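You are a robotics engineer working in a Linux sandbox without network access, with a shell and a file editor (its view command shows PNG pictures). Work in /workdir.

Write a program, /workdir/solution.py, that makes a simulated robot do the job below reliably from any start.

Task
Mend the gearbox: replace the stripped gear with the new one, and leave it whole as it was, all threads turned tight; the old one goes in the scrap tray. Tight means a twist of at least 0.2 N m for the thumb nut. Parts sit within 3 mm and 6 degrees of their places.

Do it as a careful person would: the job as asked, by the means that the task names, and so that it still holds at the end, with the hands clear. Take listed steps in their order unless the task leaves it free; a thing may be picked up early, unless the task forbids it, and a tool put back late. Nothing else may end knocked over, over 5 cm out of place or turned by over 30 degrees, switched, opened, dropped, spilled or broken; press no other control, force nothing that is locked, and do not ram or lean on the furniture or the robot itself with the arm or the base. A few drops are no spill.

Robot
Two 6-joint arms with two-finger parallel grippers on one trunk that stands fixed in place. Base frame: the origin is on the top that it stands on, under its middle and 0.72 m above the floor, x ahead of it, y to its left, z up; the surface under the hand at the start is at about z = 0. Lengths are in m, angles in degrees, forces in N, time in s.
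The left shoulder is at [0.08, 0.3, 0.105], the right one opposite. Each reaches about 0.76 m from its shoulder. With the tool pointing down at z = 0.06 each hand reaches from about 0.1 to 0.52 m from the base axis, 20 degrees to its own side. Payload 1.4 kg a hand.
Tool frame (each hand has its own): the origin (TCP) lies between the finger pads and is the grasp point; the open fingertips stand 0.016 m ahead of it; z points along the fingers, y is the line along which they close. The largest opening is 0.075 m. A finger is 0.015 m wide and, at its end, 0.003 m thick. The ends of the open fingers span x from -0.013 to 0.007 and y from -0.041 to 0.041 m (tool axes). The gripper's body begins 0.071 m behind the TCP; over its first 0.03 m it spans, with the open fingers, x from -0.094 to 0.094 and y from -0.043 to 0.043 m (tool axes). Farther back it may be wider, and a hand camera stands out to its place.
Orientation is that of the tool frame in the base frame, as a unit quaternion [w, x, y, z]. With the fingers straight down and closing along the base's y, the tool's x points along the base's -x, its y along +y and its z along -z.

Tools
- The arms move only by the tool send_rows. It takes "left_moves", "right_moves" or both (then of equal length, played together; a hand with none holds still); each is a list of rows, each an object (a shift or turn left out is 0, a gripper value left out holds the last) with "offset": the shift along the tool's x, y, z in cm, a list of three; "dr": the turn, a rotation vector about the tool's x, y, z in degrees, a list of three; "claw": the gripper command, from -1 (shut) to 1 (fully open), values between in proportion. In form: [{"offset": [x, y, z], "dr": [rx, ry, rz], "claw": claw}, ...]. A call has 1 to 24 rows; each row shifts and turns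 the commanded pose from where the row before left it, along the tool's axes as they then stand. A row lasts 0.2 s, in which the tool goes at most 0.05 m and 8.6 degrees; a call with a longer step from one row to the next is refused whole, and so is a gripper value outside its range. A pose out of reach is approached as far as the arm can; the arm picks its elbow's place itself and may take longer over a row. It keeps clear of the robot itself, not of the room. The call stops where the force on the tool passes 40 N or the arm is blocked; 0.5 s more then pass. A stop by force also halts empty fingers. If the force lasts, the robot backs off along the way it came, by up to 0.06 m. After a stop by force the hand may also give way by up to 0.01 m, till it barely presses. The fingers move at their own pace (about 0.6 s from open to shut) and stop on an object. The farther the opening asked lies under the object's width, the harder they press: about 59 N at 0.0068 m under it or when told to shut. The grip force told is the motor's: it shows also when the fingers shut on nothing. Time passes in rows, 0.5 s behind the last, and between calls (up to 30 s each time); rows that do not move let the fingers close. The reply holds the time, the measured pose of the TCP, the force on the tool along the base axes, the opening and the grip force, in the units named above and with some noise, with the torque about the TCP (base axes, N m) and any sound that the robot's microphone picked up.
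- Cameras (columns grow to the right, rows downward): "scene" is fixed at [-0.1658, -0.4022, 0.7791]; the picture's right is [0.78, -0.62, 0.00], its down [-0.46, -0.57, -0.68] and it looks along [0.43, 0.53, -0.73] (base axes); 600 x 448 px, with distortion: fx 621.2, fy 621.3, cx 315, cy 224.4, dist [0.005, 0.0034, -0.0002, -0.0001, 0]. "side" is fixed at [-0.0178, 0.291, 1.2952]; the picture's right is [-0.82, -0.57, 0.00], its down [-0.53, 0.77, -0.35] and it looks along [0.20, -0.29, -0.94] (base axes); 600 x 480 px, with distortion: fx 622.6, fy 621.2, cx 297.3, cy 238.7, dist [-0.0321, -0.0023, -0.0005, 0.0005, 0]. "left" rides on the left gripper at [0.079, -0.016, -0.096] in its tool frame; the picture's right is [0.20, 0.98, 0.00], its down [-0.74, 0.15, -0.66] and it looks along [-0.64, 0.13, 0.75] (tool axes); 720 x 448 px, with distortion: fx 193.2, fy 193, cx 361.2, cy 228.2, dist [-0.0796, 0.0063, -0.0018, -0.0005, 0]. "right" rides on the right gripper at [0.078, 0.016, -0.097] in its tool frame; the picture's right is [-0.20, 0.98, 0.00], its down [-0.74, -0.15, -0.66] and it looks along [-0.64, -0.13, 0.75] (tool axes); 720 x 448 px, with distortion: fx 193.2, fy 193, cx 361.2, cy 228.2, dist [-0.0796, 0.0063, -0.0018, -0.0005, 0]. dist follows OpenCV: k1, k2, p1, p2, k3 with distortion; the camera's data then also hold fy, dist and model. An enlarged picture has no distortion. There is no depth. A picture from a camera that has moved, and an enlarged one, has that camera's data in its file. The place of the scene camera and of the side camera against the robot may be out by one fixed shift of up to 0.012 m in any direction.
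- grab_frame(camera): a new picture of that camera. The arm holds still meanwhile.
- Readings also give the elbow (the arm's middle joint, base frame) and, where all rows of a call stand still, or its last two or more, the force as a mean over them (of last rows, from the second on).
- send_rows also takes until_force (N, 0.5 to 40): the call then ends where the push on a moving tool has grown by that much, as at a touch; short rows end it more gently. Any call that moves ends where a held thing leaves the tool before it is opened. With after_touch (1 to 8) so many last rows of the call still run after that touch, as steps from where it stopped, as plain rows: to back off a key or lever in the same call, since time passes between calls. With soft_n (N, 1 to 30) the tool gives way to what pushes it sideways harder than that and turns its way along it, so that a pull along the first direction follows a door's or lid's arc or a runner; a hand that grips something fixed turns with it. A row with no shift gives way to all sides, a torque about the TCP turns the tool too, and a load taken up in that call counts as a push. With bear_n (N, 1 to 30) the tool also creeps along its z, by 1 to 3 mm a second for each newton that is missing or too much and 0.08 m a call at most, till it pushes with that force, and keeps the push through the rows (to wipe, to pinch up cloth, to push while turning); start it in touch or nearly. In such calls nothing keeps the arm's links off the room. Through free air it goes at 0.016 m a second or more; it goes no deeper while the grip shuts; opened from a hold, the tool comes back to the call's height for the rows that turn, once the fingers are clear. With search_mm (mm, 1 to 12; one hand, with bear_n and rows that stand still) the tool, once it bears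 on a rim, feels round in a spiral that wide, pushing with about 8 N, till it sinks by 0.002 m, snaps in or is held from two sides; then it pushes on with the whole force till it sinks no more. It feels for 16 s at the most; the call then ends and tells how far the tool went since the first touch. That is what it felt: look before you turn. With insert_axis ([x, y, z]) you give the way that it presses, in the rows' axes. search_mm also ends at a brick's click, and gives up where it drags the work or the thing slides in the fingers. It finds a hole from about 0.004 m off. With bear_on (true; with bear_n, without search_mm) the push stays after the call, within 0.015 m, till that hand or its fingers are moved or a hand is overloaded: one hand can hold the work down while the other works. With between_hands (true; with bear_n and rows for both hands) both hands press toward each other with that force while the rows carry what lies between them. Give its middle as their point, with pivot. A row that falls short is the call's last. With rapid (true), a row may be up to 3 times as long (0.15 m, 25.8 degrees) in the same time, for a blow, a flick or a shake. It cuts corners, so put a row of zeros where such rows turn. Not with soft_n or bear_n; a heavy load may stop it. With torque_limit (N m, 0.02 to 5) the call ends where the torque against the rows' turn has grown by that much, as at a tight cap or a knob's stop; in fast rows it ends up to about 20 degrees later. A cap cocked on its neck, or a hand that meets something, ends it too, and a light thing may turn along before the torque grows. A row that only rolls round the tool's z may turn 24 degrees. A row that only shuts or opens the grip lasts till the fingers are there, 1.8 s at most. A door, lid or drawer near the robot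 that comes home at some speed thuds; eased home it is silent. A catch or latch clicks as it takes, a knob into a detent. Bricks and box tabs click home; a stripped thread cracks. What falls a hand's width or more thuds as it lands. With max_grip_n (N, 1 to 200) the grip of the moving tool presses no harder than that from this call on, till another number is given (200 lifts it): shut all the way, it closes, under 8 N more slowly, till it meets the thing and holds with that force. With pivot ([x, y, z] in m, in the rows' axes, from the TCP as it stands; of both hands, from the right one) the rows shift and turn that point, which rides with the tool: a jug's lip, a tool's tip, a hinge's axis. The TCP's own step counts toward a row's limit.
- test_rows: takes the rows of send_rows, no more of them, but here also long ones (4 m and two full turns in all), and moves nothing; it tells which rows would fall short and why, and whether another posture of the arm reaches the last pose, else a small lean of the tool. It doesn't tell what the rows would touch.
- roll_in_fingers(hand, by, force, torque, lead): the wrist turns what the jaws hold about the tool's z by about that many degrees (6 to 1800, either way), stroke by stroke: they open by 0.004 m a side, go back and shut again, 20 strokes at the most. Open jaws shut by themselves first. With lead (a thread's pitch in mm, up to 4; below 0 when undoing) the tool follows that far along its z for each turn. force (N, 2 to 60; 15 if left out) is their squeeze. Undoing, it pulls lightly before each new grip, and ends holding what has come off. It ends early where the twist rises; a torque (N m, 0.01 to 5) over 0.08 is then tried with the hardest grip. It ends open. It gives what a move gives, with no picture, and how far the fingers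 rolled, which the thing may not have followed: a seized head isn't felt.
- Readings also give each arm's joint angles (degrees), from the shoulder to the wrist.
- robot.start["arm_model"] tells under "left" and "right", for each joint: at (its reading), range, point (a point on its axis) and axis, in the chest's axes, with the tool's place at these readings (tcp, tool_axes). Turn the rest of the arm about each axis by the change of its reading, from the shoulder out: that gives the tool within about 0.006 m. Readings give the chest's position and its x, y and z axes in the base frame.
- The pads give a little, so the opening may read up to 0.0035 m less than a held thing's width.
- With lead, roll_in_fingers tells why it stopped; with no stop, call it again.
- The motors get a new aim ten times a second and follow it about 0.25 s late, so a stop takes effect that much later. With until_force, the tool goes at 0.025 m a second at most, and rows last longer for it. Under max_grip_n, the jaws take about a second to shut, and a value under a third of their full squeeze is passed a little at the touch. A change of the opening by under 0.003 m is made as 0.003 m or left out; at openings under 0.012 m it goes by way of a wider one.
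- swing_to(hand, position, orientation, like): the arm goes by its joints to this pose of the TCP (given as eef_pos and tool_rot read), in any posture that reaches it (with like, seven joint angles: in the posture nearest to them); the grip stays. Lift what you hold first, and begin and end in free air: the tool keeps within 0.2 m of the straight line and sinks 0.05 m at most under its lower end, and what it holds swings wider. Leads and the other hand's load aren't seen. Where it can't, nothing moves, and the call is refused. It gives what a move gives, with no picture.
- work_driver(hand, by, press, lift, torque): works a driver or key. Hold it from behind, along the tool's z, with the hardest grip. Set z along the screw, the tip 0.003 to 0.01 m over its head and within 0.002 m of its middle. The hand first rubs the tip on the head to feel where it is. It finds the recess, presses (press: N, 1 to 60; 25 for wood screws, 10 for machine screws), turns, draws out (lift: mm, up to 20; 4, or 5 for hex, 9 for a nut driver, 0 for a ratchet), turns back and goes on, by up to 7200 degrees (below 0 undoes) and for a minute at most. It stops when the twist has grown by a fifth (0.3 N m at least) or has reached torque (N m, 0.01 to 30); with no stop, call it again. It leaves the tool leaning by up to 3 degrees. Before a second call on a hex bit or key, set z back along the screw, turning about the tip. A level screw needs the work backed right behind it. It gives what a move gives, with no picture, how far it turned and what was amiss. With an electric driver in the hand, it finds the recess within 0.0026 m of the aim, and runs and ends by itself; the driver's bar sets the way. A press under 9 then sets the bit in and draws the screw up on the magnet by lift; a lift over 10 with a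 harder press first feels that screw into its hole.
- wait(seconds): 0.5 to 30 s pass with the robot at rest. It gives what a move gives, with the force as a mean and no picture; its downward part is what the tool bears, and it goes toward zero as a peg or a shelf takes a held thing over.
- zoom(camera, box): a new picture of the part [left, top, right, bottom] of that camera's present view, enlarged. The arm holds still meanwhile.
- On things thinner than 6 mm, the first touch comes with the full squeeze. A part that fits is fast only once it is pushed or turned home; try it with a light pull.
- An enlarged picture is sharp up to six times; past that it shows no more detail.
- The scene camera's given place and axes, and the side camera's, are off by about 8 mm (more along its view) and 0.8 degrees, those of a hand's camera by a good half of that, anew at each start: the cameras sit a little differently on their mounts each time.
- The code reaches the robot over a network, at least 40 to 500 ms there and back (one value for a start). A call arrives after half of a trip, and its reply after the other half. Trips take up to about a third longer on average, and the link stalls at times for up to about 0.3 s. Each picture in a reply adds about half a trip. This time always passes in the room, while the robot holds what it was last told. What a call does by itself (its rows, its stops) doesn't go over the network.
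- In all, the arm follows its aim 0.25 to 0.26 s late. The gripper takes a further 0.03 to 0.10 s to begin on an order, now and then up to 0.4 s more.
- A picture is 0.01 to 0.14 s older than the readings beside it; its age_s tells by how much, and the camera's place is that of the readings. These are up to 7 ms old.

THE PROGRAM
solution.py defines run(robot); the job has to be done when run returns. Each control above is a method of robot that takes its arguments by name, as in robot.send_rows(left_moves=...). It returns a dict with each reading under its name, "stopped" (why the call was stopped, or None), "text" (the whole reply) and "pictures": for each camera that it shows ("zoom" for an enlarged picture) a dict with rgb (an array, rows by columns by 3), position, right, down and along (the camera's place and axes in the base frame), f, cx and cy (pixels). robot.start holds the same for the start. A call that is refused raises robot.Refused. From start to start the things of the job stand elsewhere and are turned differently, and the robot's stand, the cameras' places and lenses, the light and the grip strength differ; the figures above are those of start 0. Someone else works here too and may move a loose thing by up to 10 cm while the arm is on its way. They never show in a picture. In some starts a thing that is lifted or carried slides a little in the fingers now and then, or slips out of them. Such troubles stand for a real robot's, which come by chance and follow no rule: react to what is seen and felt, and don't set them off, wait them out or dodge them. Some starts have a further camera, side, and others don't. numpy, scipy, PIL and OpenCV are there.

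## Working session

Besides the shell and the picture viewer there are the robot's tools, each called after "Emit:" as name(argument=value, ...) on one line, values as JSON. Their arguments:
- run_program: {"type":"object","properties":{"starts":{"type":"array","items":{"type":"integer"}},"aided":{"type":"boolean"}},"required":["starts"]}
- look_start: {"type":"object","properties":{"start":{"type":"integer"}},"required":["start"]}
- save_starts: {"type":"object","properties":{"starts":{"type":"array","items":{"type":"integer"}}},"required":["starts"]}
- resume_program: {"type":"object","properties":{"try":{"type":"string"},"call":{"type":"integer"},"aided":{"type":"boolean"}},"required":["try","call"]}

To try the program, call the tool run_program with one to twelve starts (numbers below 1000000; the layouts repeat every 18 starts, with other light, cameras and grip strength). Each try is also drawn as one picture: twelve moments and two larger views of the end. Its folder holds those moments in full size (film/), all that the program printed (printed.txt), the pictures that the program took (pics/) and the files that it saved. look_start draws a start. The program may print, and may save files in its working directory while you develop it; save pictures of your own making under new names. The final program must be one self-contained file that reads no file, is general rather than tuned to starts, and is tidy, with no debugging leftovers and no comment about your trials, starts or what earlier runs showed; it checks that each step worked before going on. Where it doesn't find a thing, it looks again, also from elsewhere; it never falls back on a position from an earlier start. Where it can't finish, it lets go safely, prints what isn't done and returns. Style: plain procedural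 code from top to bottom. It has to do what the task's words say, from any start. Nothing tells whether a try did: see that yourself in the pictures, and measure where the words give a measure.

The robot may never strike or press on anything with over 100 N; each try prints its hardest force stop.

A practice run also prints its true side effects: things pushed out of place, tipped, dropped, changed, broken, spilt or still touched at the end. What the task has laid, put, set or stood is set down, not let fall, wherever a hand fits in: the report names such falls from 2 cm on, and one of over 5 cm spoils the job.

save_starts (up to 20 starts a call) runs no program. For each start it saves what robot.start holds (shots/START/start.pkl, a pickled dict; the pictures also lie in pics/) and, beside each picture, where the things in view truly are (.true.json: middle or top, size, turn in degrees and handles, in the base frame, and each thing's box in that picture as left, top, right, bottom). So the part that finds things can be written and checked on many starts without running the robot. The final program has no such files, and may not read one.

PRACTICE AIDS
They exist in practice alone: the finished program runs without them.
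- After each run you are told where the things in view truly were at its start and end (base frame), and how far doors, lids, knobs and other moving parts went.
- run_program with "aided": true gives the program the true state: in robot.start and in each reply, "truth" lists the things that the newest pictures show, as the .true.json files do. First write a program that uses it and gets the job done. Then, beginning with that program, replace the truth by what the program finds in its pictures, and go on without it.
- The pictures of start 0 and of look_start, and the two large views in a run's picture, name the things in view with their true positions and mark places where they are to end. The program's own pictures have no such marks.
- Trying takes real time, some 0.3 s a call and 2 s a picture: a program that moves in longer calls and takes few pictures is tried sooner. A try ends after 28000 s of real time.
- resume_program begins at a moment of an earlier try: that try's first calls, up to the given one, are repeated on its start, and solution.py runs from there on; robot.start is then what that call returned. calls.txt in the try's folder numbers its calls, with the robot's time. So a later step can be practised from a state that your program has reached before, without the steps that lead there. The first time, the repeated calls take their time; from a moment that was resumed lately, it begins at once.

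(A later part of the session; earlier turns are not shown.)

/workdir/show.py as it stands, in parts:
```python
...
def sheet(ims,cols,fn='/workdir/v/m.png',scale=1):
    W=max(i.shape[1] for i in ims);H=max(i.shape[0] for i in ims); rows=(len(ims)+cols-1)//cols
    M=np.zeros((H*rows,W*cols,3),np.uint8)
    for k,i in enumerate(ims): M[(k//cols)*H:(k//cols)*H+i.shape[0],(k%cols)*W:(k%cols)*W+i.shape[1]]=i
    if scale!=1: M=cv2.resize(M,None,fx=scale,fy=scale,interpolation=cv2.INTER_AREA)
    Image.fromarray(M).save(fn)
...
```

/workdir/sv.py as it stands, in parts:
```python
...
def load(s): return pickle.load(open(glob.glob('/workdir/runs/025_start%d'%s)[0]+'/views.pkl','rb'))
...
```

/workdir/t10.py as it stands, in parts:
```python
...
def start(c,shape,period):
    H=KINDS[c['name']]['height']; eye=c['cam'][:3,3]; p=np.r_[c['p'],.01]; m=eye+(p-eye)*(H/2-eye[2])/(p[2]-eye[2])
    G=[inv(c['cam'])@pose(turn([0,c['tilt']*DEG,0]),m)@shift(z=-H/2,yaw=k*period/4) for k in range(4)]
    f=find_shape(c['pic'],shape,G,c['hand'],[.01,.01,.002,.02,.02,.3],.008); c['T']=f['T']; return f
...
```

```bash
cd /workdir; cat src/h_fit.py; cat t8.py t9.py dr.py
```

```text
# ---------------------------------------------------------------- fitting a part into the gearbox

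def line_up(world, arm, spin, height):
    """Holds the part squarely over its seat. The cover hides the gearbox, which is first seen from beside it."""
    cover = arm['holds'] == 'cover'
    if cover:
        T = over_seat(world, arm, spin, height + .006)
        aside = box_pose(world)[:3, 1] * np.sign(box_pose(world)[:2, 1] @ (arm['point'][0, :2] - T[:2, 3]))
        travel(world, arm, shift(*.04 * aside) @ T)
        check_box(world, arm)
    travel(world, arm, over_seat(world, arm, spin, height + .003))
    check_hand(world, arm)
    for attempt in range(6):
        look_at_box(world, arm, widen=False) if cover else check_box(world, arm)
        miss = untwist(shift(yaw=-spin) @ off_seat(world, arm))
        say('line up', arm['holds'], miss * UNIT)
        if np.linalg.norm(miss[:2]) < .0008 and np.linalg.norm(miss[3:]) < (.5 if cover else 1.2) * DEG or attempt == 5:
            return
        settle(world, arm, over_seat(world, arm, spin, height))


def bear_down(world, arm, spins, force, tremor=0.):
    """Pushes the held part down where it is, while turning it through these spins."""
    sync(world, arm)
    height = off_seat(world, arm)[2, 3]
    route = pushing(arm, [over_seat(world, arm, spin, height) for spin in spins], force)
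    if tremor:
        route = route + quiver(tremor, len(route) - 1)
    play(world, arm, route, lead=not tremor)
    say('bear', np.max(force), untwist(off_seat(world, arm)) * UNIT, arm['force'])


def lower_to(world, arm, spin, end):
    """Lowers the held part step by step; gives the height over its seat at which it stopped."""
    for _ in range(12):
        aim = max(end, off_seat(world, arm)[2, 3] - .01)
        glide(world, arm, over_seat(world, arm, spin, aim), pace=.02)
        height = off_seat(world, arm)[2, 3]
        say('lower', aim * 1000, untwist(shift(yaw=-spin) @ off_seat(world, arm)) * UNIT, arm['force'])
        if aim == end or height - aim > .004:
            break
    return height


def feel_for_mesh(world, arm, spin, swing):
    """Lifts the part off what it rests on, sets it down turned by swing and turns it back under a light push."""
    height = off_seat(world, arm)[2, 3]
    glide(world, arm, over_seat(world, arm, spin, height + .003), over_seat(world, arm, spin + swing, height + .003),
          over_seat(world, arm, spin + swing, height - .004), pace=.025)
    bear_down(world, arm, spin + swing * np.linspace(1, 0, 10), 4., .3 * DEG)


def aim_anew(world, arm, spin):
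    """Lifts the part just off what it rests on, and centres it there."""
    height = off_seat(world, arm)[2, 3] + .005
    glide(world, arm, over_seat(world, arm, spin, height), pace=.03)
    for _ in range(3):
        settle(world, arm, over_seat(world, arm, spin, height), DEG, 10)
        check_box(world, arm)
        if np.linalg.norm(off_seat(world, arm)[:2, 3]) < .001:
            return


def slide_on(world, arm, spin, end=0.):
    """Brings the held part over its pin or into its hole, and down to the height end."""
    name = arm['holds']
    entry = KINDS[name]['entry'] - KINDS[name]['seat'][2, 3]
    near = end + (.004 if name in SNAPPING else .002)
    for _ in range(4):
        line_up(world, arm, spin, entry + .005)
        height = lower_to(world, arm, spin, end - .003)
        turned, shaken = spin, False
        for swing, nudge in np.array([(8, 0), (-16, 1.5), (23, -1.5), (-11, 0), (15, 3), (-8, -3), (12, 0)]) * DEG:
            if height < near or height > entry - .002:
                break
            shaken = name == 'cover' or height < near + .0022 and not shaken
            if shaken:
                bear_down(world, arm, [turned] * 10, 6., .5 * DEG)
            elif name != 'motor' or height > .0078:
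                feel_for_mesh(world, arm, spin, swing)
            if name == 'motor' and not shaken and off_seat(world, arm)[2, 3] > near:
                turned = spin + nudge
                aim_anew(world, arm, turned)
            height = lower_to(world, arm, turned, end - .003)
        if height < near:
            return turned
        draw_off(world, arm)
    raise Setback('the %s does not go on' % name)


def press_home(world, arm, spin):
    """Pushes ever harder till the part snaps in; tells whether that was heard."""
    world['heard'], force = '', 2
    while force < 30 and 'snap' not in world['heard']:
        bear_down(world, arm, [spin] * 6, np.linspace(force, force + 4, 6))
        force += 4
    bear_down(world, arm, [spin] * 4, np.linspace(force, 2, 4))
    return 'snap' in world['heard']


def let_go(world, arm, rise=0.):
    name = arm['holds']
    world['parts'][name].update(where='box', rise=rise)
    arm['holds'] = None
    glide(world, arm, tool_pose(arm), pace=.05)
    set_jaws(world, arm, KINDS[name]['width'] + .012)


def check_seat(world, arm, name):
    """Draws the open fingers off the part, and marks it as home if it is seen down on its seat."""
    part, kind = world['parts'][name], KINDS[name]
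    set_jaws(world, arm, kind['width'] + .016)
    go(world, arm, raised(aim_of(arm), kind['height'] - kind['tip'] + .014), pace=.06)
    box_may_have_moved(world, .001)
    if not look_at_seat(world, arm, name):
        part.update(T=part_pose(world, name), where='lost')
        raise Setback('the %s is not seen on its seat' % name)
    part['home'] = part['rise'] < .0018
    part['rise'] *= not part['home']


def screw_down(world, arm, name):
    """Runs the nut down its thread in long strokes, then tightens it in short ones that feel the twist."""
    part = world['parts'][name]
    low, high = stroke_of(world, arm, name)
    say('stroke', low / DEG, high / DEG)
    idle, twists, yaw = [.07], [], low
    for _ in range(60 + int(50 / (high - low))):
        if yaw - low < 16 * DEG:
            regrip_nut(world, arm, name, high)
            yaw, box_yaw = high, world['state'][26]
        free = 2 * np.pi * (part['rise'] - .0006) / PITCH
        snug = bool(twists) and max(twists[-2:]) > .1
        step = min(yaw - low, max(free, 3 * DEG if snug else 14 * DEG))
        sink = PITCH * step / (2 * np.pi)
        stopped = False
        if step > 15 * DEG:
            swing_round(world, arm, name, yaw, yaw - DEG, force=3.)
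            stopped = swing_round(world, arm, name, yaw - DEG, yaw - step, -sink, 3., torque_limit=.3)
            idle += [] if stopped else [arm['torque'][2]]
        else:
            swing_round(world, arm, name, yaw, yaw - step, -sink, 3.)
            twists.append(arm['torque'][2] - np.median(idle))
        say('turned', step / DEG, (tool_yaw(arm) - yaw + step) / DEG, arm['torque'][2], stopped, twists[-1:])
        part['rise'] -= sink
        yaw = low if stopped else yaw - step
        if snug and step < 4 * DEG:
            box_may_have_moved(world, .002)
            dragged = not look_at_box(world, arm) or abs(wrap(world['state'][26] - box_yaw)) > 2.5 * DEG
            if np.mean(twists[-2:]) > (.26 if dragged else .38) or len(twists) > 7 and np.median(twists[-8:]) > .28:
                glide(world, arm, tool_pose(arm))
                return
            if dragged:
                break
    raise Setback('the %s is not tight' % name)


def put_in_box(world, arm):
    name = arm['holds']
    if name in NUTS:
        start = over_nut(world, name, stroke_of(world, arm, name)[1])
        slide_on(world, arm, yaw_of(inv(seat_pose(world, name)) @ start @ world['parts'][name]['in hand']), THREAD)
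        let_go(world, arm, THREAD - .0005)
        screw_down(world, arm, name)
        return check_seat(world, arm, name)
    spin = yaw_of(inv(seat_pose(world, name)) @ plan_put(world, arm, seat_pose(world, name)))
    if name == 'blue gear':
        spin -= wrap(spin + world['parts'][name]['spin'], 12 * DEG)
    spin = slide_on(world, arm, spin)
    if name in SNAPPING:
        if not press_home(world, arm, spin):
            check_box(world, arm)
            check_hand(world, arm)
            if off_seat(world, arm)[2, 3] > .001:
                raise Setback('the %s does not snap in' % name)
    else:
        bear_down(world, arm, [spin] * 8, 5., .3 * DEG)
    world['parts'][name]['spin'] += spin - wrap(spin, 90 * DEG) * (name == 'motor')
    let_go(world, arm)
    check_seat(world, arm, name)


def read_shaft(world, arm):
    """Sets the spool's turn to that of the output shaft's flats."""
    part = world['parts']['spool']
    take_turn(world, arm)
    away = seat_pose(world, 'spool')[:2, 3] - arm['point'][0, :2]
    for swivel in (0, .6, -.6):
        T = pointing_down(*seat_pose(world, 'spool')[:2, 3], over_box(world), np.arctan2(away[1], away[0]) + swivel)
        travel(world, arm, T, .06)
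        check_box(world, arm)
        flats = shaft_turn(world, arm)
        say('shaft', flats, part['spin'])
        if flats is not None:
            part['spin'] += wrap(flats - part['spin'], 60 * DEG)
            return
exec(open('/workdir/dr.py').read())
import time
def spots_of_colour(world, pic, camera, hiding, name, last):
    kind, things = KINDS[name], known_things(world)
    alike = [other for other in things if other == 'leaflet' or other in KINDS and other != 'cover' and ('gear' in other) == ('gear' in name)]
    size = kind['girth'] / CELL
    scores = 0
    for masked in (things, alike):
        mask = open_view(pic, hiding + [([solid(things[other] / MM) for other in masked], inv(camera))])
        layer = sum(on_grid(pic, camera, mask, colour, .01, 0.) for colour in kind['colours']).clip(0, 1)
        scores = np.maximum(scores, cv2.GaussianBlur(layer, (0, 0), .25 * size) - 1.5 * cv2.GaussianBlur(layer, (0, 0), .9 * size))
    rank = scores - .5 * np.linalg.norm(GRID - last[:2, 3], axis=2) - (scores<.08)
    out=[]
    for _ in range(6):
        cell=np.unravel_index(rank.argmax(),rank.shape)
        out.append((scores[cell],GRID[cell])); rank[np.linalg.norm(GRID-GRID[cell],axis=2)<.03]=-9
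    return out
if __name__=='__main__':
  for n in KINDS:
    if n=='cover': continue
    for r in records(name=n.replace(' ','_')):
        t=r['truth']
        if not t or t['centre'][2]<0: continue
        w=pickle.loads(r['world']); s=[]; odd=False
        for v in r['views']:
            B=spots_of_colour(w,pic_of(r,v),v['camera'],v['hiding'],n,r['last'])
            e=v['camera'][:3,3]; c=np.array(t['centre']); g=(e+(c-e)*(e[2]-.01)/(e[2]-c[2]))[:2]
            hit=[i for i,(sc,p) in enumerate(B) if np.linalg.norm(p-g)<(.03 if n!='motor' else .045)]
            s.append('#%d %.2f (next %.2f)'%(hit[0],B[hit[0]][0],max(b[0] for i,b in enumerate(B) if i not in hit)) if hit else '-- MISS best %.2f  '%B[0][0])
            odd|=not hit or hit[0]>0 or B[hit[0]][0]<.25
        if odd: print('%-16s'%n,r['tag'],'t%3d'%t['tilt'],' | '.join(s))
exec(open('/workdir/t8.py').read().split("if __name__=='__main__':\n  for n")[0])
def attitudes(name):
    tilts = {'motor': (0, 62, 93, 120), 'collar': (0, 30, 60, 90), 'spacer': (0, 30, 60, 90)}.get(name, (0, 28, 58, 90, 122, 152, 180))
    return [turn([0, 0, bearing]) @ turn([0, tilt * DEG, 0]) for tilt in tilts
            for bearing in np.linspace(0, 2 * np.pi, 2 + round((24 if name == 'motor' else 12) * np.sin(tilt * DEG)))[1:]]
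def whole(name):
    kind=KINDS[name]; return kind['body']+kind['detail']+kind['fallen']
PERIOD=lambda name: 30*DEG if 'gear' in name else KINDS[name]['period']
def merit(fit): return (fit['score'] - .3) * fit['good'] / max(fit['share'], .01)
def levelled(T, name):
    axis=T[:3,2]; tilt=tilt_of(T); rest=np.round(tilt/(np.pi/2))*np.pi/2
    about=np.cross([0,0,1],axis); about/=np.linalg.norm(about)+1e-12
    w=apply(T,KINDS[name]['waist'])
    return shift(*w)@pose(turn(about*(rest-tilt)),[0,0,0])@shift(*-w)@T
def fit_any_way(pic, camera, name, point, others, supports=(0,)):
    kind=KINDS[name]; skin=skin_of(kind['body'])-kind['waist']; shape=whole(name); eye=camera[:3,3]
    fits=[]
    for support in supports:
      for R in attitudes(name):
        z=support-(skin@R[2]).min()
        c=eye+(point-eye)*(z-eye[2])/(point[2]-eye[2])
        guess=inv(camera)@pose(R,c-R@kind['waist'])
        T=slide_to_match(pic,shape,guess,others,(.006+.2*max(kind['height'],kind['girth']))*pic['f']/guess[2,3])
        fits.append(fit_edges(pic,shape,T,others,T,[.006]*3+[.3]*3,(12,6)))
    fits.sort(key=lambda f:-f['score'])
    best=[]
    over=shift(z=kind['height'])@twist([0,0,0,np.pi,0,0])
    for f in fits[:5]:
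        for T,leeway in ((f['T'],.2),(f['T']@over,.2),(inv(camera)@levelled(camera@f['T'],name),.03),(inv(camera)@levelled(camera@f['T']@over,name),.03)):
            for k in (0,.25,.5,.75) if PERIOD(name)<6 else (0,):
                g=find_shape(pic,shape,[T@shift(yaw=k*PERIOD(name))],others,[.006]*3+[leeway]*2+[.2],.004)
                g['merit']=merit(g)*(1.1 if abs(wrap(tilt_of(camera@g['T']),np.pi/2))<4*DEG else 1)
                best.append(g)
    best.sort(key=lambda f:-f['merit'])
    return best
if __name__=='__main__':
  ims=[]
  for n in sys.argv[1:]:
    for r in records(name=n):
        t=r['truth']; n=r['name']
        if not t or t['centre'][2]<0: continue
        w=pickle.loads(r['world']); s=[]
        for v,z in zip(r['views'],r['zooms']):
            B=spots_of_colour(w,pic_of(r,v),v['camera'],v['hiding'],n,r['last'])
            pic=pic_of(r,z); cam=z['camera']
            e=v['camera'][:3,3]; c=np.array(t['centre']); g=(e+(c-e)*(e[2]-.01)/(e[2]-c[2]))[:2]
            p=min(B,key=lambda b:np.linalg.norm(b[1]-g))[1]
            if np.linalg.norm(p-g)>.04: s.append('no blob'); continue
            t0=time.time(); F=fit_any_way(pic,cam,n,np.r_[p,.01],z['others'][:1],(0,.06) if t['foot_top_z'][0]>.03 else (0,)); t0=time.time()-t0
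            T=cam@F[0]['T']; tl=tilt_of(T)/DEG; tt=t['tilt']
            if n in('collar','spacer'): tl,tt=min(tl,180-tl),min(tt,180-tt)
            ax=lambda f:(abs if n in('collar','spacer') else float)(f['T'][:3,2]@F[0]['T'][:3,2])
            riv=[f for f in F if ax(f)<.9]
            low=apply(T,skin_of(whole(n)))[:,2].min()*1000
            bad=abs(tl-tt)>8
            s.append('%s t%3d sh%.2f m%3d riv%3d z%3d'%('BAD' if bad else '   ',tl,F[0]['share'],F[0]['merit'],riv[0]['merit'] if riv else 0,low))
            if bad:
                im=overlay(pic,[(whole(n),F[0]['T'])],gamma=.8); h,ww=im.shape[:2]; ims.append(cv2.resize(im[:,ww//2-h//2:ww//2+h//2],(300,300),interpolation=cv2.INTER_AREA)); cv2.putText(ims[-1],'%s t%d>%d'%(r['tag'],tt,tl),(3,14),0,.5,(255,255,255),1)
        print('%-9s'%n[:9],r['tag'],'t%3d'%t['tilt'],' | '.join(s),'%.1fs'%t0,flush=True)
  if ims: sheet(ims[:18],6,'/workdir/v/bad_%s.png'%sys.argv[1][:5])
exec(open('/workdir/show.py').read().split("if __name__")[0])
def say(*a): pass
def records(pattern='037_*',name='*'):
    out=[]
    for f in sorted(glob.glob('/workdir/runs/%s/drop_%s.pkl'%(pattern,name))):
        r=pickle.load(open(f,'rb')); r['dir']=f.rsplit('/',1)[0]; r['tag']=r['dir'][-3:]; out.append(r)
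    return out
def pic_of(r,v):
    return getpic({'pic':v['pic'],'dir':r['dir']})
```

```bash
cd /workdir; cat slips.py; cat dev/debug.py dev/full.py dev/drops.py dev/d1.py; cat show.py; ls runs | tail -40
```

```text
"""slips.py run : calls around each slip"""
import sys,glob,pickle,numpy as np
for d in sorted(glob.glob('/workdir/runs/%s*'%sys.argv[1])):
    try: log=[e for e in pickle.load(open(d+'/log.pkl','rb')) if 'reply' in e]
    except Exception: continue
    for i,e in enumerate(log):
        if 'left the tool' in str(e['reply'].get('stopped')):
            h='left' if 'left hand' in e['reply']['stopped'] else 'right'; print('##',d[-11:],h)
            for f in log[max(0,i-int(sys.argv[2])):i+1]:
                r=f['reply']
                if 'time' in r and h+'_eef_pos' in r: print('  ',f['n'],'%.1f'%r['time'],f['call'],len(f['args'].get(h+'_moves',[])),(np.array(r[h+'_eef_pos'])*1000).round().astype(int),r[h+'_opening'],r[h+'_gripper_force'],r[h+'_contact_force'],str(r['stopped'])[:20])


# ======== development hooks
import pickle, time, os
from PIL import Image
np.set_printoptions(precision=2, suppress=True, linewidth=200)
UNIT = np.array([1000] * 3 + [1 / DEG] * 3)
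DBG = {'n': 0, 'log': [], 'time': 0, 'pics': 0, 'text': ''}


def say(*a):
    with open('trace.txt', 'a') as f:
        print('[%d %.0fs]' % (DBG['n'], DBG['time']), *a, file=f)


def spy(robot, first=0):
    DBG['n'] = first

    class Spy:
        Refused = robot.Refused
        start = robot.start

        def __getattr__(self, name):
            def method(**k):
                DBG['n'] += 1
                try:
                    r = getattr(robot, name)(**k)
                except robot.Refused as e:
                    say('REFUSED', name, e)
                    raise
                DBG['time'] = r.get('time', DBG['time'])
                DBG['text'] = r['text']
                extra = [l for l in r['text'].split('\n') if not l.startswith((' ', 'time', 'left_', 'right_', 'chest', 'taken', 'left joints', 'right joints'))]
                if r['stopped'] or any(extra) and name not in ('zoom', 'grab_frame'):
                    say(name, (r['stopped'] or '')[:110], '|'.join(extra)[:300])
                for p in r.get('pictures', {}).values():
                    p['n'] = DBG['n']
                    p['file'] = 'p%04d.png' % DBG['n']
                    Image.fromarray(p['rgb']).save(p['file'], compress_level=1)
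                DBG['log'].append({'n': DBG['n'], 'call': name, 'args': k, 'reply': {a: b for a, b in r.items() if a not in ('pictures', 'text')}})
                return r
            return method
    return Spy()


def lean(pic):
    return {k: v for k, v in pic.items() if k not in ('rgb', 'tones', 'grain', 'colours')}


_find_shape = find_shape


def find_shape(pic, shape, guesses, others, spread, span):
    import sys
    fit = _find_shape(pic, shape, guesses, others, spread, span)
    f = sys._getframe(1)
    who = f.f_code.co_name
    if who in ('fit_part', '<listcomp>') and (who == 'fit_part' or f.f_back.f_code.co_name == 'fit_part') or DBG.get('quiet'):
        return fit
    note_fit(who, pic, shape, fit, guesses)
    return fit


_fit_part = fit_part


def fit_part(pic, name, guess, *a, **k):
    import sys
    fit = _fit_part(pic, name, guess, *a, **k)
    f = sys._getframe(1)
    f = f.f_back if f.f_code.co_name == '<listcomp>' else f
    if not DBG.get('quiet'):
        note_fit(f.f_code.co_name + ':' + name, pic, KINDS[name]['body'] + KINDS[name]['detail'], fit, [guess])
    return fit


def note_fit(who, pic, shape, fit, guesses):
    w = DBG.get('world')
    if 'n' in pic:
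        say('  fit', who, 'p%d' % pic['n'], 'share %.2f good %d' % (fit['share'], fit['good']), untwist(inv(guesses[0]) @ fit['T']) * UNIT)
        DBG['log'].append({'n': DBG['n'], 'fit': who, 'shape': [f for f in shape], 'pic': lean(pic), 'T': fit['T'], 'guess': guesses[0], 'share': fit['share'], 'info': fit['info'],
                           'inbox': [n for n, p in w['parts'].items() if p['where'] == 'box'] if w else [],
                           'arms': {h: {k: (v.copy() if hasattr(v, 'copy') else v) for k, v in a.items() if k in ('q', 'offset', 'mount', 'opening', 'holds', 'sent')} for h, a in w['arms'].items()} if w else {},
                           'inhand': {n: p['in hand'].copy() for n, p in w['parts'].items() if p['where'] == 'hand'} if w else {},
                           'box': box_pose(w) if w else None})


def checkpoint(world, tag=''):
    say('CHECKPOINT', tag)
    pickle.dump({k: v for k, v in world.items() if k != 'robot'}, open('ck%d.pkl' % DBG['n'], 'wb'))


def restore(robot, folder, n):
    world = pickle.load(open('/workdir/runs/%s/ck%d.pkl' % (folder, n), 'rb'))
    world['robot'] = spy(robot, n)
    DBG['world'] = world
    for a in world["arms"].values(): a.setdefault("lead", np.zeros(6)); a.setdefault("barred", [])
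    return world


def snap(world, point, half=.07, camera='scene'):
    p = world['first'][camera]
    c = apply(inv(camera_pose(p)), point)
    u = project(p, c)
    h = half * p['f'] / c[2]
    world['robot'].zoom(camera=camera, box=[int(u[0] - h), int(u[1] - h * .75), int(u[0] + h), int(u[1] + h * .75)])
    say('  snap', camera)


def dump():
    pickle.dump(DBG['log'], open('log.pkl', 'wb'))


_bring, _run, _new_world = bring, run, new_world


def bring(world, name, place):
    say('=====', name, place)
    checkpoint(world, '%s %s' % (name, place))
    _bring(world, name, place)


def new_world(robot):
    DBG['world'] = _new_world(robot)
    return DBG['world']


def run(robot):
    try:
        _run(spy(robot))
    except Exception:
        import traceback; say(traceback.format_exc())
    finally:
        dump()


TRUE_NAMES = {'spool': 'spool', 'motor': 'winch motor', 'collar': 'shaft collar', 'cover': 'gearbox cover', 'spacer': 'spacer',
              'blue gear': 'blue gear', 'stripped gear': 'stripped gear', 'new gear': 'gear', NUTS[0]: 'thumb nut', NUTS[1]: 'thumb nut'}


def truth_now(world):
    world['robot'].grab_frame(camera='scene')
    return DBG['log'][-1]['reply'].get('truth', [])


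def true_thing(world, name, near, truth):
    known = [part_pose(world, n)[:2, 3] for n, p in world['parts'].items() if n != name and TRUE_NAMES[n] == TRUE_NAMES[name] and p['where'] != 'lost']
    if name == 'spacer':
        known.append((box_pose(world) @ shift(X_BLUE * MM))[:2, 3])
    c = [t for t in truth if t['name'] == TRUE_NAMES[name] and 'centre' in t and all(np.linalg.norm(t['centre'][:2] - k) > .014 for k in known)]
    return min(c, key=lambda t: np.linalg.norm(t['centre'][:2] - near[:2]), default=None)


def drop_it(world, arm, goal, rng, lean=0.):
    """Carries toward goal and opens the fingers on the way."""
    name = arm['holds']
    part = world['parts'][name]
    end = raised(plan_put(world, arm, goal), .018) @ inv(part['in hand'])
    start = aim_of(arm)
    share = rng.uniform(.25, .9)
    q = inverse(arm, [start, end])[0]
    mid = tool_at(arm, q[0] + (q[1] - q[0]) * share)
    mid[:3, 3] = start[:3, 3] + share * (end[:3, 3] - start[:3, 3])
    mid[2, 3] = max(start[2, 3], .13)
    go(world, arm, raised(start, max(0, .13 - start[2, 3])), mid @ twist([0, 0, 0, 0, lean, 0]))
    part['where'], part['T'], arm['holds'] = 'lost', tool_pose(arm) @ part['in hand'], None
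    way = (end[:3, 3] - start[:3, 3]) * [1, 1, 0]
    glide(world, arm, shift(*way / np.linalg.norm(way) * .03) @ aim_of(arm), claw=claw_for(KINDS[name]['width'] + .02), pace=.1)
    call(world, 'wait', seconds=3)
    say('DROPPED', name, part['T'][:3, 3] * 1000, lean / DEG)


def run(robot):
    rng = np.random.default_rng(int(abs(robot.start['left_eef_pos'][0] * 1e4 + robot.start['right_eef_pos'][2] * 3e4)))
    DBG['quiet'] = True
    try:
        world = new_world(spy(robot))
        survey(world)
        keep_room_for_cover(world)
        for name in STRIP + ('stripped gear', 'new gear'):
            say('=====', name)
            try:
                part = world['parts'][name]
                if part['where'] == 'lost':
                    find_part(world, name)
                cost, arm, grasp, spot = plan_parking(world, name)
                take(world, arm, name, grasp)
                drop_it(world, arm, spot, rng, rng.choice([0, 0, .3, .6]) * (name != 'cover'))
                last = part['T'].copy()
                record = {'name': name, 'last': last, 'views': [], 'zooms': []}
                t = None
                for swivel in (0, 50, -50):
                    travel(world, arm, viewing_pose(arm, last[:3, 3] if t is None else np.array(t['centre']), swivel * DEG), .03, .18)
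                    view = take_view(world, arm)
                    seen = DBG['log'][-1]['reply'].get('truth', [])
                    t = true_thing(world, name, last[:3, 3], seen + (truth_now(world) if swivel == 0 else [])) or t
                    record['views'].append({'pic': lean(view['pic']), 'hand': arm['hand'], 'camera': view_pose(view), 'hiding': view['hiding']})
                    if t:
                        r = max(t['size']) / 2 + .012
                        pic = zoom_on(world, arm, apply(inv(tool_pose(arm)), t['centre'] + r * np.vstack([np.eye(3), -np.eye(3)])))
                        record['zooms'].append({'pic': lean(pic), 'camera': tool_pose(arm) @ arm['mount'], 'others': bodies_around(world, arm, [name])})
                    if swivel == 0:
                        record['world'] = pickle.dumps({k: v for k, v in world.items() if k != 'robot'})
                record['truth'] = t
                say('TRUTH', name, t)
                pickle.dump(record, open('drop_%s.pkl' % name.replace(' ', '_'), 'wb'))
                if t:
                    part.update(where='table', T=shift(*t['centre'][:2], t['foot_top_z'][0], t['yaw'] * DEG))
                box_may_have_moved(world, .003)
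            except (Setback, Unfinished) as e:
                say('SETBACK', e)
                back_off(world)
                if world['gearbox'] == 'lost':
                    find_box(world)
                if part['where'] == 'box':
                    break
    except Exception:
        import traceback; say(traceback.format_exc())
    finally:
        dump()
"""show.py run n... : overlays of logged fits (with the current models)"""
import sys,glob,pickle
exec(''.join(open(f).read() for f in sorted(glob.glob('/workdir/src/*.py'))))
from PIL import Image
np.set_printoptions(precision=2,suppress=True,linewidth=200)
UNIT=np.array([1000]*3+[1/DEG]*3)
def rundir(r): return glob.glob('/workdir/runs/%s*'%r)[0]
def fits(r):
    d=rundir(r); out=[]
    for e in pickle.load(open(d+'/log.pkl','rb')):
        if 'fit' in e: e['dir']=d; out.append(e)
    return out
def getpic(e):
    p=dict(e['pic']); p['rgb']=np.array(Image.open(e['dir']+'/'+p['file'])); return p
def shape_of(e):
    if 'shape' in e: return e['shape']
    if ':' in e['fit']:
        k=KINDS[e['fit'].split(':')[1]]; return k['body']+k['detail']
    s=list(BASE)
    for n in e['inbox']: s+=seated(KINDS[n]['body'],KINDS[n]['seat'])
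    return s
def overlay(pic,items,others=[],k=1,gamma=1):
    im=cv2.resize(pic['rgb'],None,fx=k,fy=k,interpolation=cv2.INTER_CUBIC).copy()
    im=(255*(im/255.)**gamma).astype(np.uint8)
    for (shape,T),c in zip(items,[(255,0,255),(0,255,255),(255,255,0),(0,255,0)]*3):
        for u in seen_edges(pic,shape,T,others)[1]: cv2.circle(im,tuple(np.round(((u+.5)*k-.5)*16).astype(int).tolist()),14,c,-1,cv2.LINE_AA,4)
    return im
def sheet(ims,cols,fn='/workdir/v/m.png',scale=1):
    W=max(i.shape[1] for i in ims);H=max(i.shape[0] for i in ims); rows=(len(ims)+cols-1)//cols
    M=np.zeros((H*rows,W*cols,3),np.uint8)
    for k,i in enumerate(ims): M[(k//cols)*H:(k//cols)*H+i.shape[0],(k%cols)*W:(k%cols)*W+i.shape[1]]=i
    if scale!=1: M=cv2.resize(M,None,fx=scale,fy=scale,interpolation=cv2.INTER_AREA)
    Image.fromarray(M).save(fn)
def rectify(pic,T,mode,x,half,lo,hi,k=10,z=0,grid=5):
    """T part->camera. mode 'side': plane through axis facing the camera; 'top': plane z"""
    eye=inv(T)[:3,3]; a=np.arctan2(eye[1],eye[0]-x*MM); s=np.array([-np.sin(a),np.cos(a),0])
    U,V=np.meshgrid((np.arange(2*half*k)+.5)/k-half,hi-(np.arange((hi-lo)*k)+.5)/k)
    P=(np.array([x,0,0])+U[...,None]*s+V[...,None]*np.array([0,0,1.])) if mode=='side' else np.dstack([U+x,V,0*U+z])
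    uv=project(pic,apply(T,P*MM)).astype(np.float32)
    im=cv2.remap(pic['rgb'],uv[...,0],uv[...,1],cv2.INTER_CUBIC)
    im=(255*(im/255.)**.65).astype(np.uint8); g=im.copy()
    for v in range(int(np.ceil(lo/grid))*grid,hi,grid):
        cv2.line(g,(0,(hi-v)*k),(2*half*k,(hi-v)*k),(0,255,255),1); cv2.putText(im,str(v),(0,(hi-v)*k-1),0,.4,(255,0,255),1);cv2.putText(g,str(v),(0,(hi-v)*k-1),0,.4,(255,0,255),1)
    for u in range(-(half//grid)*grid,half,grid):
        cv2.line(g,((u+half)*k,0),((u+half)*k,(hi-lo)*k),(0,255,255) if u else (255,0,0),1)
    return cv2.addWeighted(im,.75,g,.25,0)
if __name__=='__main__':
    F=fits(sys.argv[1]); ims=[]
    for n in sys.argv[2:]:
        es=[e for e in F if e['pic']['n']==int(n)]
        if es:
            last={e['fit']:e for e in es}
            ims.append(overlay(getpic(es[0]),[(shape_of(e),e['T']) for e in last.values()],gamma=.8))
        else: ims.append(np.array(Image.open(rundir(sys.argv[1])+'/p%04d.png'%int(n))))
        cv2.putText(ims[-1],n,(3,14),0,.5,(255,255,255),1)
    sheet(ims,2 if len(ims)>1 else 1)
026_start44
027_start44
028_start57
028_start68
028_start69
029_start1
029_start2
030_start1
031_start1
032_start72
032_start73
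032_start74
032_start77
032_start78
032_start79
032_start80
032_start81
032_start82
032_start83
032_start84
032_start85
033_start72
034_start72
035_start72
036_start86
036_start87
036_start88
036_start89
036_start90
036_start91
036_start92
036_start93
037_start200
037_start201
037_start202
037_start203
037_start204
037_start205
037_start206
037_start212
```

```bash
cd /workdir; grep -H "SETBACK" runs/03[26]_*/trace.txt | cut -c1-150 | awk -F: '{n[$1]++; if (n[$1]<=4) print}'; python -c "
import pickle,glob
s=pickle.load(open(sorted(glob.glob('shots/*/start.pkl'))[0],'rb'))
print(s['arm_model']['left']['range'])"
```

```text
runs/032_start72/trace.txt:[987 1581s] SETBACK the gearbox is not where it was
runs/032_start73/trace.txt:[514 825s] SETBACK the nut by the motor has left the fingers
runs/032_start73/trace.txt:[552 877s] SETBACK the fingers have not closed on the nut by the motor
runs/032_start73/trace.txt:[600 937s] SETBACK the gearbox is not where it was
runs/032_start73/trace.txt:[710 1098s] SETBACK the nut by the motor is not tight
runs/032_start78/trace.txt:[371 784s] SETBACK the blue gear has left the fingers
runs/032_start78/trace.txt:[511 1036s] SETBACK the right hand does not get to the cover
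runs/032_start78/trace.txt:[562 1124s] SETBACK the left hand does not get to the nut by the motor
runs/032_start78/trace.txt:[1001 2038s] SETBACK the motor does not go on
runs/032_start79/trace.txt:[98 156s] SETBACK the gearbox is not where it was
runs/032_start79/trace.txt:[349 578s] SETBACK something is under the spacer
runs/032_start79/trace.txt:[356 585s] SETBACK something is under the spacer
runs/032_start79/trace.txt:[363 592s] SETBACK something is under the spacer
runs/032_start80/trace.txt:[84 143s] SETBACK the motor has left the fingers
runs/032_start81/trace.txt:[749 1311s] SETBACK the right hand does not get to the nut by the spool
runs/032_start81/trace.txt:[765 1330s] SETBACK the nut by the spool has left the fingers
runs/032_start82/trace.txt:[204 359s] SETBACK the nut by the motor has left the fingers
runs/032_start83/trace.txt:[688 1062s] SETBACK the right hand does not get to the nut by the spool
runs/032_start83/trace.txt:[957 1467s] SETBACK the motor does not go on
runs/032_start84/trace.txt:[71 140s] SETBACK the right hand does not get to the motor
runs/032_start84/trace.txt:[97 185s] SETBACK the gearbox is not where it was
runs/032_start85/trace.txt:[724 1104s] SETBACK the right hand does not get to the nut by the spool
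runs/036_start87/trace.txt:[364 713s] SETBACK the left hand has met something
runs/036_start87/trace.txt:[368 720s] SETBACK the left hand has met something
runs/036_start87/trace.txt:[375 730s] SETBACK something is under the spacer
runs/036_start87/trace.txt:[382 740s] SETBACK something is under the spacer
runs/036_start88/trace.txt:[484 780s] SETBACK the spacer is not where it was
runs/036_start89/trace.txt:[118 190s] SETBACK something is under the collar
runs/036_start89/trace.txt:[358 615s] SETBACK the spacer has left the fingers
runs/036_start89/trace.txt:[416 678s] SETBACK the fingers have not closed on the spacer
runs/036_start89/trace.txt:[483 753s] SETBACK something is under the spacer
runs/036_start92/trace.txt:[686 1245s] SETBACK the nut by the spool has left the fingers
runs/036_start93/trace.txt:[430 791s] SETBACK the new gear is not where it was
[[-148.0, 173.0], [-88.0, 118.0], [0.0, 0.0], [2.0, 175.0], [-88.0, 88.0], [2.0, 178.0], [-118.0, 118.0]]
```

```bash
cd /workdir; cat tr.sh st.sh; sed -n '/^\[3[3-9][0-9] /p' runs/036_start87/trace.txt | cut -c1-170 | grep -v "search" | head -70
```

```text
#!/bin/bash
# tr.sh [run prefix] : trace without the noise
R=$(ls -d /workdir/runs/${1}* | tail -1); echo $R; grep -v -e 'CHECKPOINT $' -e 'zoom ' -e '^\[[0-9 s]*\] send_rows *$' $R/trace.txt | cut -c1-${2:-170}
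#!/bin/bash
# st.sh run : one block per start with the notable events
for d in /workdir/runs/${1}*; do echo "## $(basename $d) last: $(grep '=====' $d/trace.txt | tail -1)"; grep -B${2:-0} -e SETBACK -e REFUSED -e Error -e 'left the tool' -e thud -e crack $d/trace.txt | cut -c1-150 | head -${3:-8}; done
[330 664s]   fit look_at_box p330 share 0.78 good 649 [ 1.11 -1.24  0.37 -0.06 -0.25  0.08]
[330 664s] reach cover 0.028 [ 1.31 -0.19  0.59  0.24  0.14  0.3 ]
[332 666s]   fit look_at_box p332 share 0.80 good 528 [ 0.17 -0.08 -0.5   0.06  0.29  0.01]
[332 666s] reach cover 0 [ 0.55 -1.04  0.22  0.33  0.02 -0.05]
[334 670s] draw cover 0.011 [-0.09 -0.16  9.97 -0.11  0.36 -0.03] [ 0.   0.9 -2.8]
[335 672s] draw cover 0.011 [ 0.34 -0.11 19.99 -0.17  0.32  0.  ] [-0.2  0.7 -3. ]
[336 673s] draw cover 0.011 [ 0.47 -0.3  30.05 -0.02  0.11 -0.1 ] [ 0.3  0.8 -2.6]
[337 674s] draw cover 0.011 [ 0.6  -0.08 40.06  0.01  0.05 -0.08] [-0.3  0.6 -3.6]
[338 676s] draw cover 0.011 [ 1.17  0.04 47.97  0.01  0.01 -0.08] [-0.5 -0.5 -3. ]
[339 676s]   fit look_in_hand:cover p339 share 0.79 good 318 [ 0.34 -1.07  0.16 -0.29  0.16  0.11]
[340 677s] travel 13.474234911113207 [156.33  55.87 128.34]
[342 681s]   fit look_in_hand:cover p342 share 0.79 good 317 [-0.02  0.1  -0.24  0.43 -0.02 -0.07]
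[344 684s] down 0.003 3.922376130131966 [-0.6 -1.8  6.5]
[348 687s]   fit look_at_part:cover p348 share 0.85 good 392 [-0.54 -0.28 -1.86  0.08 -0.73 -0.02]
[348 687s] ===== spacer table
[348 687s] CHECKPOINT spacer table
[348 687s] PARK spacer left 5.4646188256145045 [192. 164.] 0.0
[349 690s] travel 15.446771691219704 [308.07 184.07 131.  ]
[351 696s]   fit look_at_box p351 share 0.74 good 898 [ 0.98 -0.06 -1.53  0.11 -0.43  0.45]
[351 696s] reach spacer 0.022 [ -2.57  -1.62 -45.19  -0.29  -0.42  -0.59]
[353 698s]   fit look_at_box p353 share 0.73 good 844 [ 2.52  0.3  -0.73  0.14 -0.4  -0.21]
[353 698s] reach spacer 0.022 [-1.49  2.55  0.75 -0.46 -0.37 -0.39]
[356 701s]   fit look_at_box p356 share 0.72 good 812 [ 1.75 -0.83 -0.42  0.03 -0.23 -0.22]
[356 701s] reach spacer 0 [-1.38  1.52  0.39 -0.4  -0.28 -0.09]
[359 705s] draw spacer 0.011 [ 0.16 -0.44  7.86 -0.18  0.32 -0.09] [-0.5  1.7 -2.9]
[360 706s] draw spacer 0.011 [ 0.65  0.19 17.35 -0.07  0.18 -0.13] [ 0.   0.8 -2.4]
[361 708s] draw spacer 0.011 [ 0.77  0.27 26.52  0.    0.05 -0.06] [ 0.   1.  -2.4]
[362 708s]   fit look_in_hand:spacer p362 share 0.76 good 58 [-0.42  0.41 -0.24  0.33 -0.24  0.  ]
[363 709s] travel 14.519628252403185 [191.98 162.91  98.89]
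[364 713s] send_rows stopped in row 12 (left hand): the force on the tool passed its limit at 40 N (the readings are from after the stops so far: 1, the hardest at 40 N|s
[364 713s] SETBACK the left hand has met something
[365 714s] swing_to  stops so far: 1, the hardest at 40 N
[366 716s] send_rows  stops so far: 1, the hardest at 40 N
[367 717s] swing_to  stops so far: 1, the hardest at 40 N
[367 717s] travel 49.88501095443667 [191.98 162.91 120.33]
[368 720s] send_rows stopped in row 5 (left hand): the force on the tool passed its limit at 40 N (the readings are from after the  stops so far: 2, the hardest at 40 N|s
[368 720s] SETBACK the left hand has met something
[369 721s] swing_to  stops so far: 2, the hardest at 40 N
[370 723s] send_rows  stops so far: 2, the hardest at 40 N
[371 724s] swing_to  stops so far: 2, the hardest at 40 N
[371 724s] travel 37.613328490170574 [191.98 162.91 112.17]
[372 726s] send_rows  stops so far: 2, the hardest at 40 N
[373 726s]   fit look_in_hand:spacer p373 share 0.31 good 24 [ 0.03 -1.94  1.24 -0.27  0.01 -0.  ]
[373 726s]   fit look_in_hand:spacer p373 share 0.34 good 27 [ 0.13 -3.84  3.21 -4.52  1.21  0.02]
[373 726s]   fit look_in_hand:spacer p373 share 0.29 good 24 [ 2.09 -1.79 -3.18 -1.56 -2.75 -0.01]
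[373 726s]   fit look_in_hand:spacer p373 share 0.32 good 25 [ 0.54 -1.41  1.91  0.94 -2.03 -0.01]
[373 726s]   fit look_in_hand:spacer p373 share 0.40 good 31 [-1.71  3.69 -3.94  2.16  4.93  0.04]
[373 726s]   fit look_in_hand:spacer p373 share 0.31 good 26 [ 1.4   0.47 -1.63  0.08  1.24  0.01]
[373 726s]   fit look_in_hand:spacer p373 share 0.30 good 24 [0.19 1.19 2.1  0.56 4.49 0.  ]
[374 728s] send_rows  stops so far: 2, the hardest at 40 N
[375 730s] send_rows stopped in row 3 (left hand): the force on the tool passed its limit at 41 N (the readings are from after the  stops so far: 3, the hardest at 41 N|s
[375 730s] down 0.003 43.79203271667237 [-0.6  0.7  6.4]
[375 730s] SETBACK something is under the spacer
[376 731s] swing_to  stops so far: 3, the hardest at 41 N
[377 733s] send_rows  stops so far: 3, the hardest at 41 N
[378 734s] swing_to  stops so far: 3, the hardest at 41 N
[378 734s] travel 33.373134217569906 [227.61  42.98 111.65]
[379 736s] send_rows  stops so far: 3, the hardest at 41 N
[380 736s]   fit look_in_hand:spacer p380 share 0.31 good 24 [-0.09 -1.52  0.27 -1.79 -0.27  0.  ]
[380 736s]   fit look_in_hand:spacer p380 share 0.33 good 26 [-0.03 -3.62  3.36 -1.11  3.55 -0.03]
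[380 736s]   fit look_in_hand:spacer p380 share 0.31 good 28 [ 0.65 -5.38 -3.17  2.12 -1.32 -0.  ]
[380 736s]   fit look_in_hand:spacer p380 share 0.31 good 24 [ 0.37 -0.29  0.97  2.56  0.05 -0.  ]
[380 736s]   fit look_in_hand:spacer p380 share 0.37 good 29 [-1.4   3.81 -3.92  2.58  3.08 -0.  ]
[380 736s]   fit look_in_hand:spacer p380 share 0.37 good 29 [-1.22  1.01 -3.68  2.73  1.26 -0.01]
[380 736s]   fit look_in_hand:spacer p380 share 0.21 good 18 [ 1.4  -0.97 -0.24 -1.46  0.36  0.  ]
[381 738s] send_rows  stops so far: 3, the hardest at 41 N
[382 740s] send_rows  stops so far: 3, the hardest at 41 N
[382 740s] down 0.003 31.91927603722676 [-1.  -2.2 28.5]
[382 740s] SETBACK something is under the spacer
[383 741s] swing_to  stops so far: 3, the hardest at 41 N
```

```bash
cd /workdir; sed -n '/^\[1[0-2][0-9] /p' runs/036_start89/trace.txt | cut -c1-170 | grep -v "search" | head -50
```

```text
[100 168s] travel 12.53296551328601 [291.17 234.5  131.48]
[102 171s]   fit look_at_box p102 share 0.79 good 767 [ 2.03 -1.3   0.71 -0.04 -0.35 -0.02]
[102 171s] reach collar 0.022 [ -1.51  -1.24 -26.79   0.47  -0.11   0.09]
[104 172s]   fit look_at_box p104 share 0.77 good 742 [ 0.96 -0.57 -0.08 -0.12 -0.11 -0.04]
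[104 172s] reach collar 0.022 [-1.35 -1.74 -0.6   0.44 -0.13 -0.02]
[106 174s]   fit look_at_box p106 share 0.76 good 731 [ 0.27 -0.33  0.24 -0.09  0.01 -0.04]
[106 174s] reach collar 0 [-0.9  -2.02 -0.6   0.47 -0.09 -0.02]
[109 178s] draw collar 0.011 [ 0.85 -0.46 11.08 -0.46 -0.16 -0.05] [ 0.2  1.1 -1.5]
[110 179s] draw collar 0.011 [ 0.46 -0.3  21.46 -0.09 -0.03  0.02] [ 0.   1.5 -1.6]
[111 180s] draw collar 0.011 [-0.22 -0.34 32.6   0.25  0.06  0.19] [ 0.   0.  -2.1]
[112 181s] draw collar 0.011 [ 0.47  0.29 41.5   0.27  0.03  0.13] [ 0.5  0.3 -0.4]
[113 181s]   fit look_in_hand:collar p113 share 0.77 good 73 [ 1.23 -0.74  0.72  0.47  0.4  -0.  ]
[114 183s] travel 14.62263871612118 [181.75 141.66 130.56]
[116 188s]   fit look_in_hand:collar p116 share 0.83 good 79 [ 0.01 -0.08  0.12  0.01 -0.01 -0.  ]
[118 190s] down 0.003 12.386845399334979 [-4.9  0.3 20.1]
[118 190s] SETBACK something is under the collar
[121 194s] travel 8.322168796249032 [145.47  94.01  79.58]
[123 196s]   fit look_in_hand:collar p123 share 0.79 good 75 [ 0.01 -0.01 -0.   -0.06 -0.1  -0.  ]
[125 199s] down 0.003 4.209959970717752 [ 1.3  0.9 12.1]
[129 202s]   fit look_at_part:collar p129 share 0.73 good 98 [-0.27  0.06  0.89 -0.71 -0.57 -0.  ]
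[129 202s] ===== nut by the motor table
[129 202s] CHECKPOINT nut by the motor table
[129 202s] PARK nut by the motor left 8.657864878402801 [396. 464.] 0.0
[129 202s] stroke -105.87996387996294 138.12003612003704
```

```bash
cd /workdir; ls runs/036_start87 | grep -v "^p0\|^ck" ; ls runs/036_start87/film; head -c 600 runs/036_start86/printed.txt; echo; head -c 400 runs/036_start87/printed.txt; echo; grep -n "search" runs/036_start87/trace.txt | head -30 | cut -c1-120; python - <<'E'
import pickle,numpy as np,glob
np.set_printoptions(precision=3,suppress=True)
for r,n in (('87',348),('89',99)):
    fs=sorted(glob.glob('/workdir/runs/036_start%s/ck*.pkl'%r),key=lambda f:abs(int(f.split('ck')[-1][:-4])-n))
    w=pickle.load(open(fs[0],'rb'))
    print(fs[0], 'leaflet',w['leaflet'][:3,3] if w['leaflet'] is not None else None,'tray',w['tray'][:3,3],'box',w['state'][24:])
    for k,p in w['parts'].items():
        if p['where']=='table': print('  ',k,p['T'][:3,3])
E
```

```text
calls.txt
film
film.png
log.pkl
pics
printed.txt
solution.py
trace.txt
00_0s.png
01_22s.png
02_47s.png
03_100s.png
04_154s.png
05_196s.png
06_243s.png
07_315s.png
08_395s.png
09_550s.png
10_681s.png
11_836s.png
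Stopped: no hand can take the motor to a free place. Not done: motor to the table, collar to the table, nut by the motor to the table, nut by the spool to the table, cover to the table, spacer to the table, blue gear to the table, stripped gear to the tray, new gear to the box, blue gear to the box, spacer to the box, cover to the box, nut by the motor to the box, nut by the spool to the box, collar to the box, motor to the box, spool to the box.

Stopped: something is under the spacer. Not done: spacer to the table, blue gear to the table, stripped gear to the tray, new gear to the box, blue gear to the box, spacer to the box, cover to the box, nut by the motor to the box, nut by the spool to the box, collar to the box, motor to the box, spool to the box.
While letting go: something is under the spacer

9:[36 52s]   search gearbox p24 0.56 [300. 204.] 310
10:[36 52s]   search gearbox p26 0.60 [296. 200.] 310
11:[36 52s]   search gearbox p28 0.48 [296. 208.] 310
12:[36 52s]   search gearbox p33 0.69 [312. 216.] 315
13:[38 60s]   search gearbox p38 0.50 [300. 204.] 310
18:[49 80s]   search gearbox p49 0.57 [328. 248.] 310
26:[56 100s]   search leaflet p24 0.83 [448. 160.] -95
27:[56 100s]   search leaflet p26 0.66 [ 660. -440.] -92
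28:[56 100s]   search leaflet p28 0.67 [464. 160.] -89
29:[56 100s]   search leaflet p31 0.61 [ 524. -132.] -59
30:[56 100s]   search leaflet p33 0.71 [476. 240.] -107
31:[56 100s]   search leaflet p35 0.64 [ 648. -420.] -92
32:[56 100s]   search leaflet p38 0.74 [448. 156.] -95
33:[56 100s]   search leaflet p41 0.69 [460. 140.] -95
34:[56 100s]   search leaflet p44 0.69 [456. 160.] -92
35:[56 100s]   search leaflet p49 0.71 [520. -84.] -59
36:[56 100s]   search leaflet p52 0.76 [468. 204.] -107
37:[56 100s]   search leaflet p55 0.69 [ 652. -412.] -92
38:[56 100s]   search tray p24 0.85 [276. 552.] 84
39:[56 100s]   search tray p26 0.85 [276. 536.] 84
40:[56 100s]   search tray p38 0.78 [276. 540.] 90
41:[56 100s]   search tray p41 0.92 [276. 548.] 90
42:[56 100s]   search new gear p26 0.92 [288. -32.] 0
43:[56 100s]   search new gear p28 0.88 [280. -24.] 0
44:[56 100s]   search new gear p33 0.94 [284. -36.] 0
45:[56 100s]   search new gear p38 0.92 [284. -32.] 0
46:[56 100s]   search new gear p41 0.91 [292. -32.] 0
47:[56 100s]   search new gear p44 0.91 [284. -28.] 0
48:[56 100s]   search new gear p49 0.91 [280. -36.] 0
49:[56 100s]   search new gear p52 0.92 [284. -36.] 0
/workdir/runs/036_start87/ck348.pkl leaflet [0.448 0.16  0.   ] tray [0.276 0.548 0.   ] box [ 0.295  0.196 -0.8  ]
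   spool [0.225 0.114 0.   ]
   motor [0.345 0.368 0.   ]
   collar [0.272 0.069 0.004]
   nut by the motor [0.238 0.391 0.   ]
   nut by the spool [ 0.357  0.275 -0.001]
   cover [0.156 0.056 0.002]
   new gear [ 0.284 -0.036  0.   ]
/workdir/runs/036_start89/ck99.pkl leaflet [0.468 0.076 0.   ] tray [0.284 0.504 0.   ] box [ 0.327  0.283 -2.228]
   spool [0.248 0.37  0.001]
   motor [0.131 0.475 0.004]
   new gear [ 0.26  -0.068  0.   ]
```

```bash
cd /workdir; python - <<'E'
exec(open('show.py').read().split("if __name__")[0])
ims=[np.array(Image.open(f).convert('RGB')) for f in ['runs/036_start87/film/10_681s.png','runs/036_start87/film/11_836s.png','runs/036_start87/p0373.png','runs/036_start89/p0116.png']]
print([i.shape for i in ims])
ims=[cv2.resize(i,(640,int(640*i.shape[0]/i.shape[1]))) for i in ims]
sheet(ims,2)
E
ls runs/036_start89/film; grep -n "^11[4-9]\|^12[0-5]" runs/036_start89/calls.txt | cut -c1-200
```

```text
[(400, 640, 3), (400, 640, 3), (450, 720, 3), (450, 720, 3)]
00_0s.png
01_24s.png
02_57s.png
03_126s.png
04_159s.png
05_197s.png
06_248s.png
07_310s.png
08_389s.png
09_540s.png
10_671s.png
11_829s.png
114:114 182.6 s swing_to
115:115 187.5 s send_rows
116:116 187.7 s zoom
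117:117 188.9 s send_rows
118:118 190.2 s send_rows
119:119 191.1 s swing_to
120:120 192.8 s send_rows
121:121 194.1 s swing_to
122:122 196.2 s send_rows
123:123 196.4 s zoom
124:124 197.4 s send_rows
125:125 198.7 s send_rows
```

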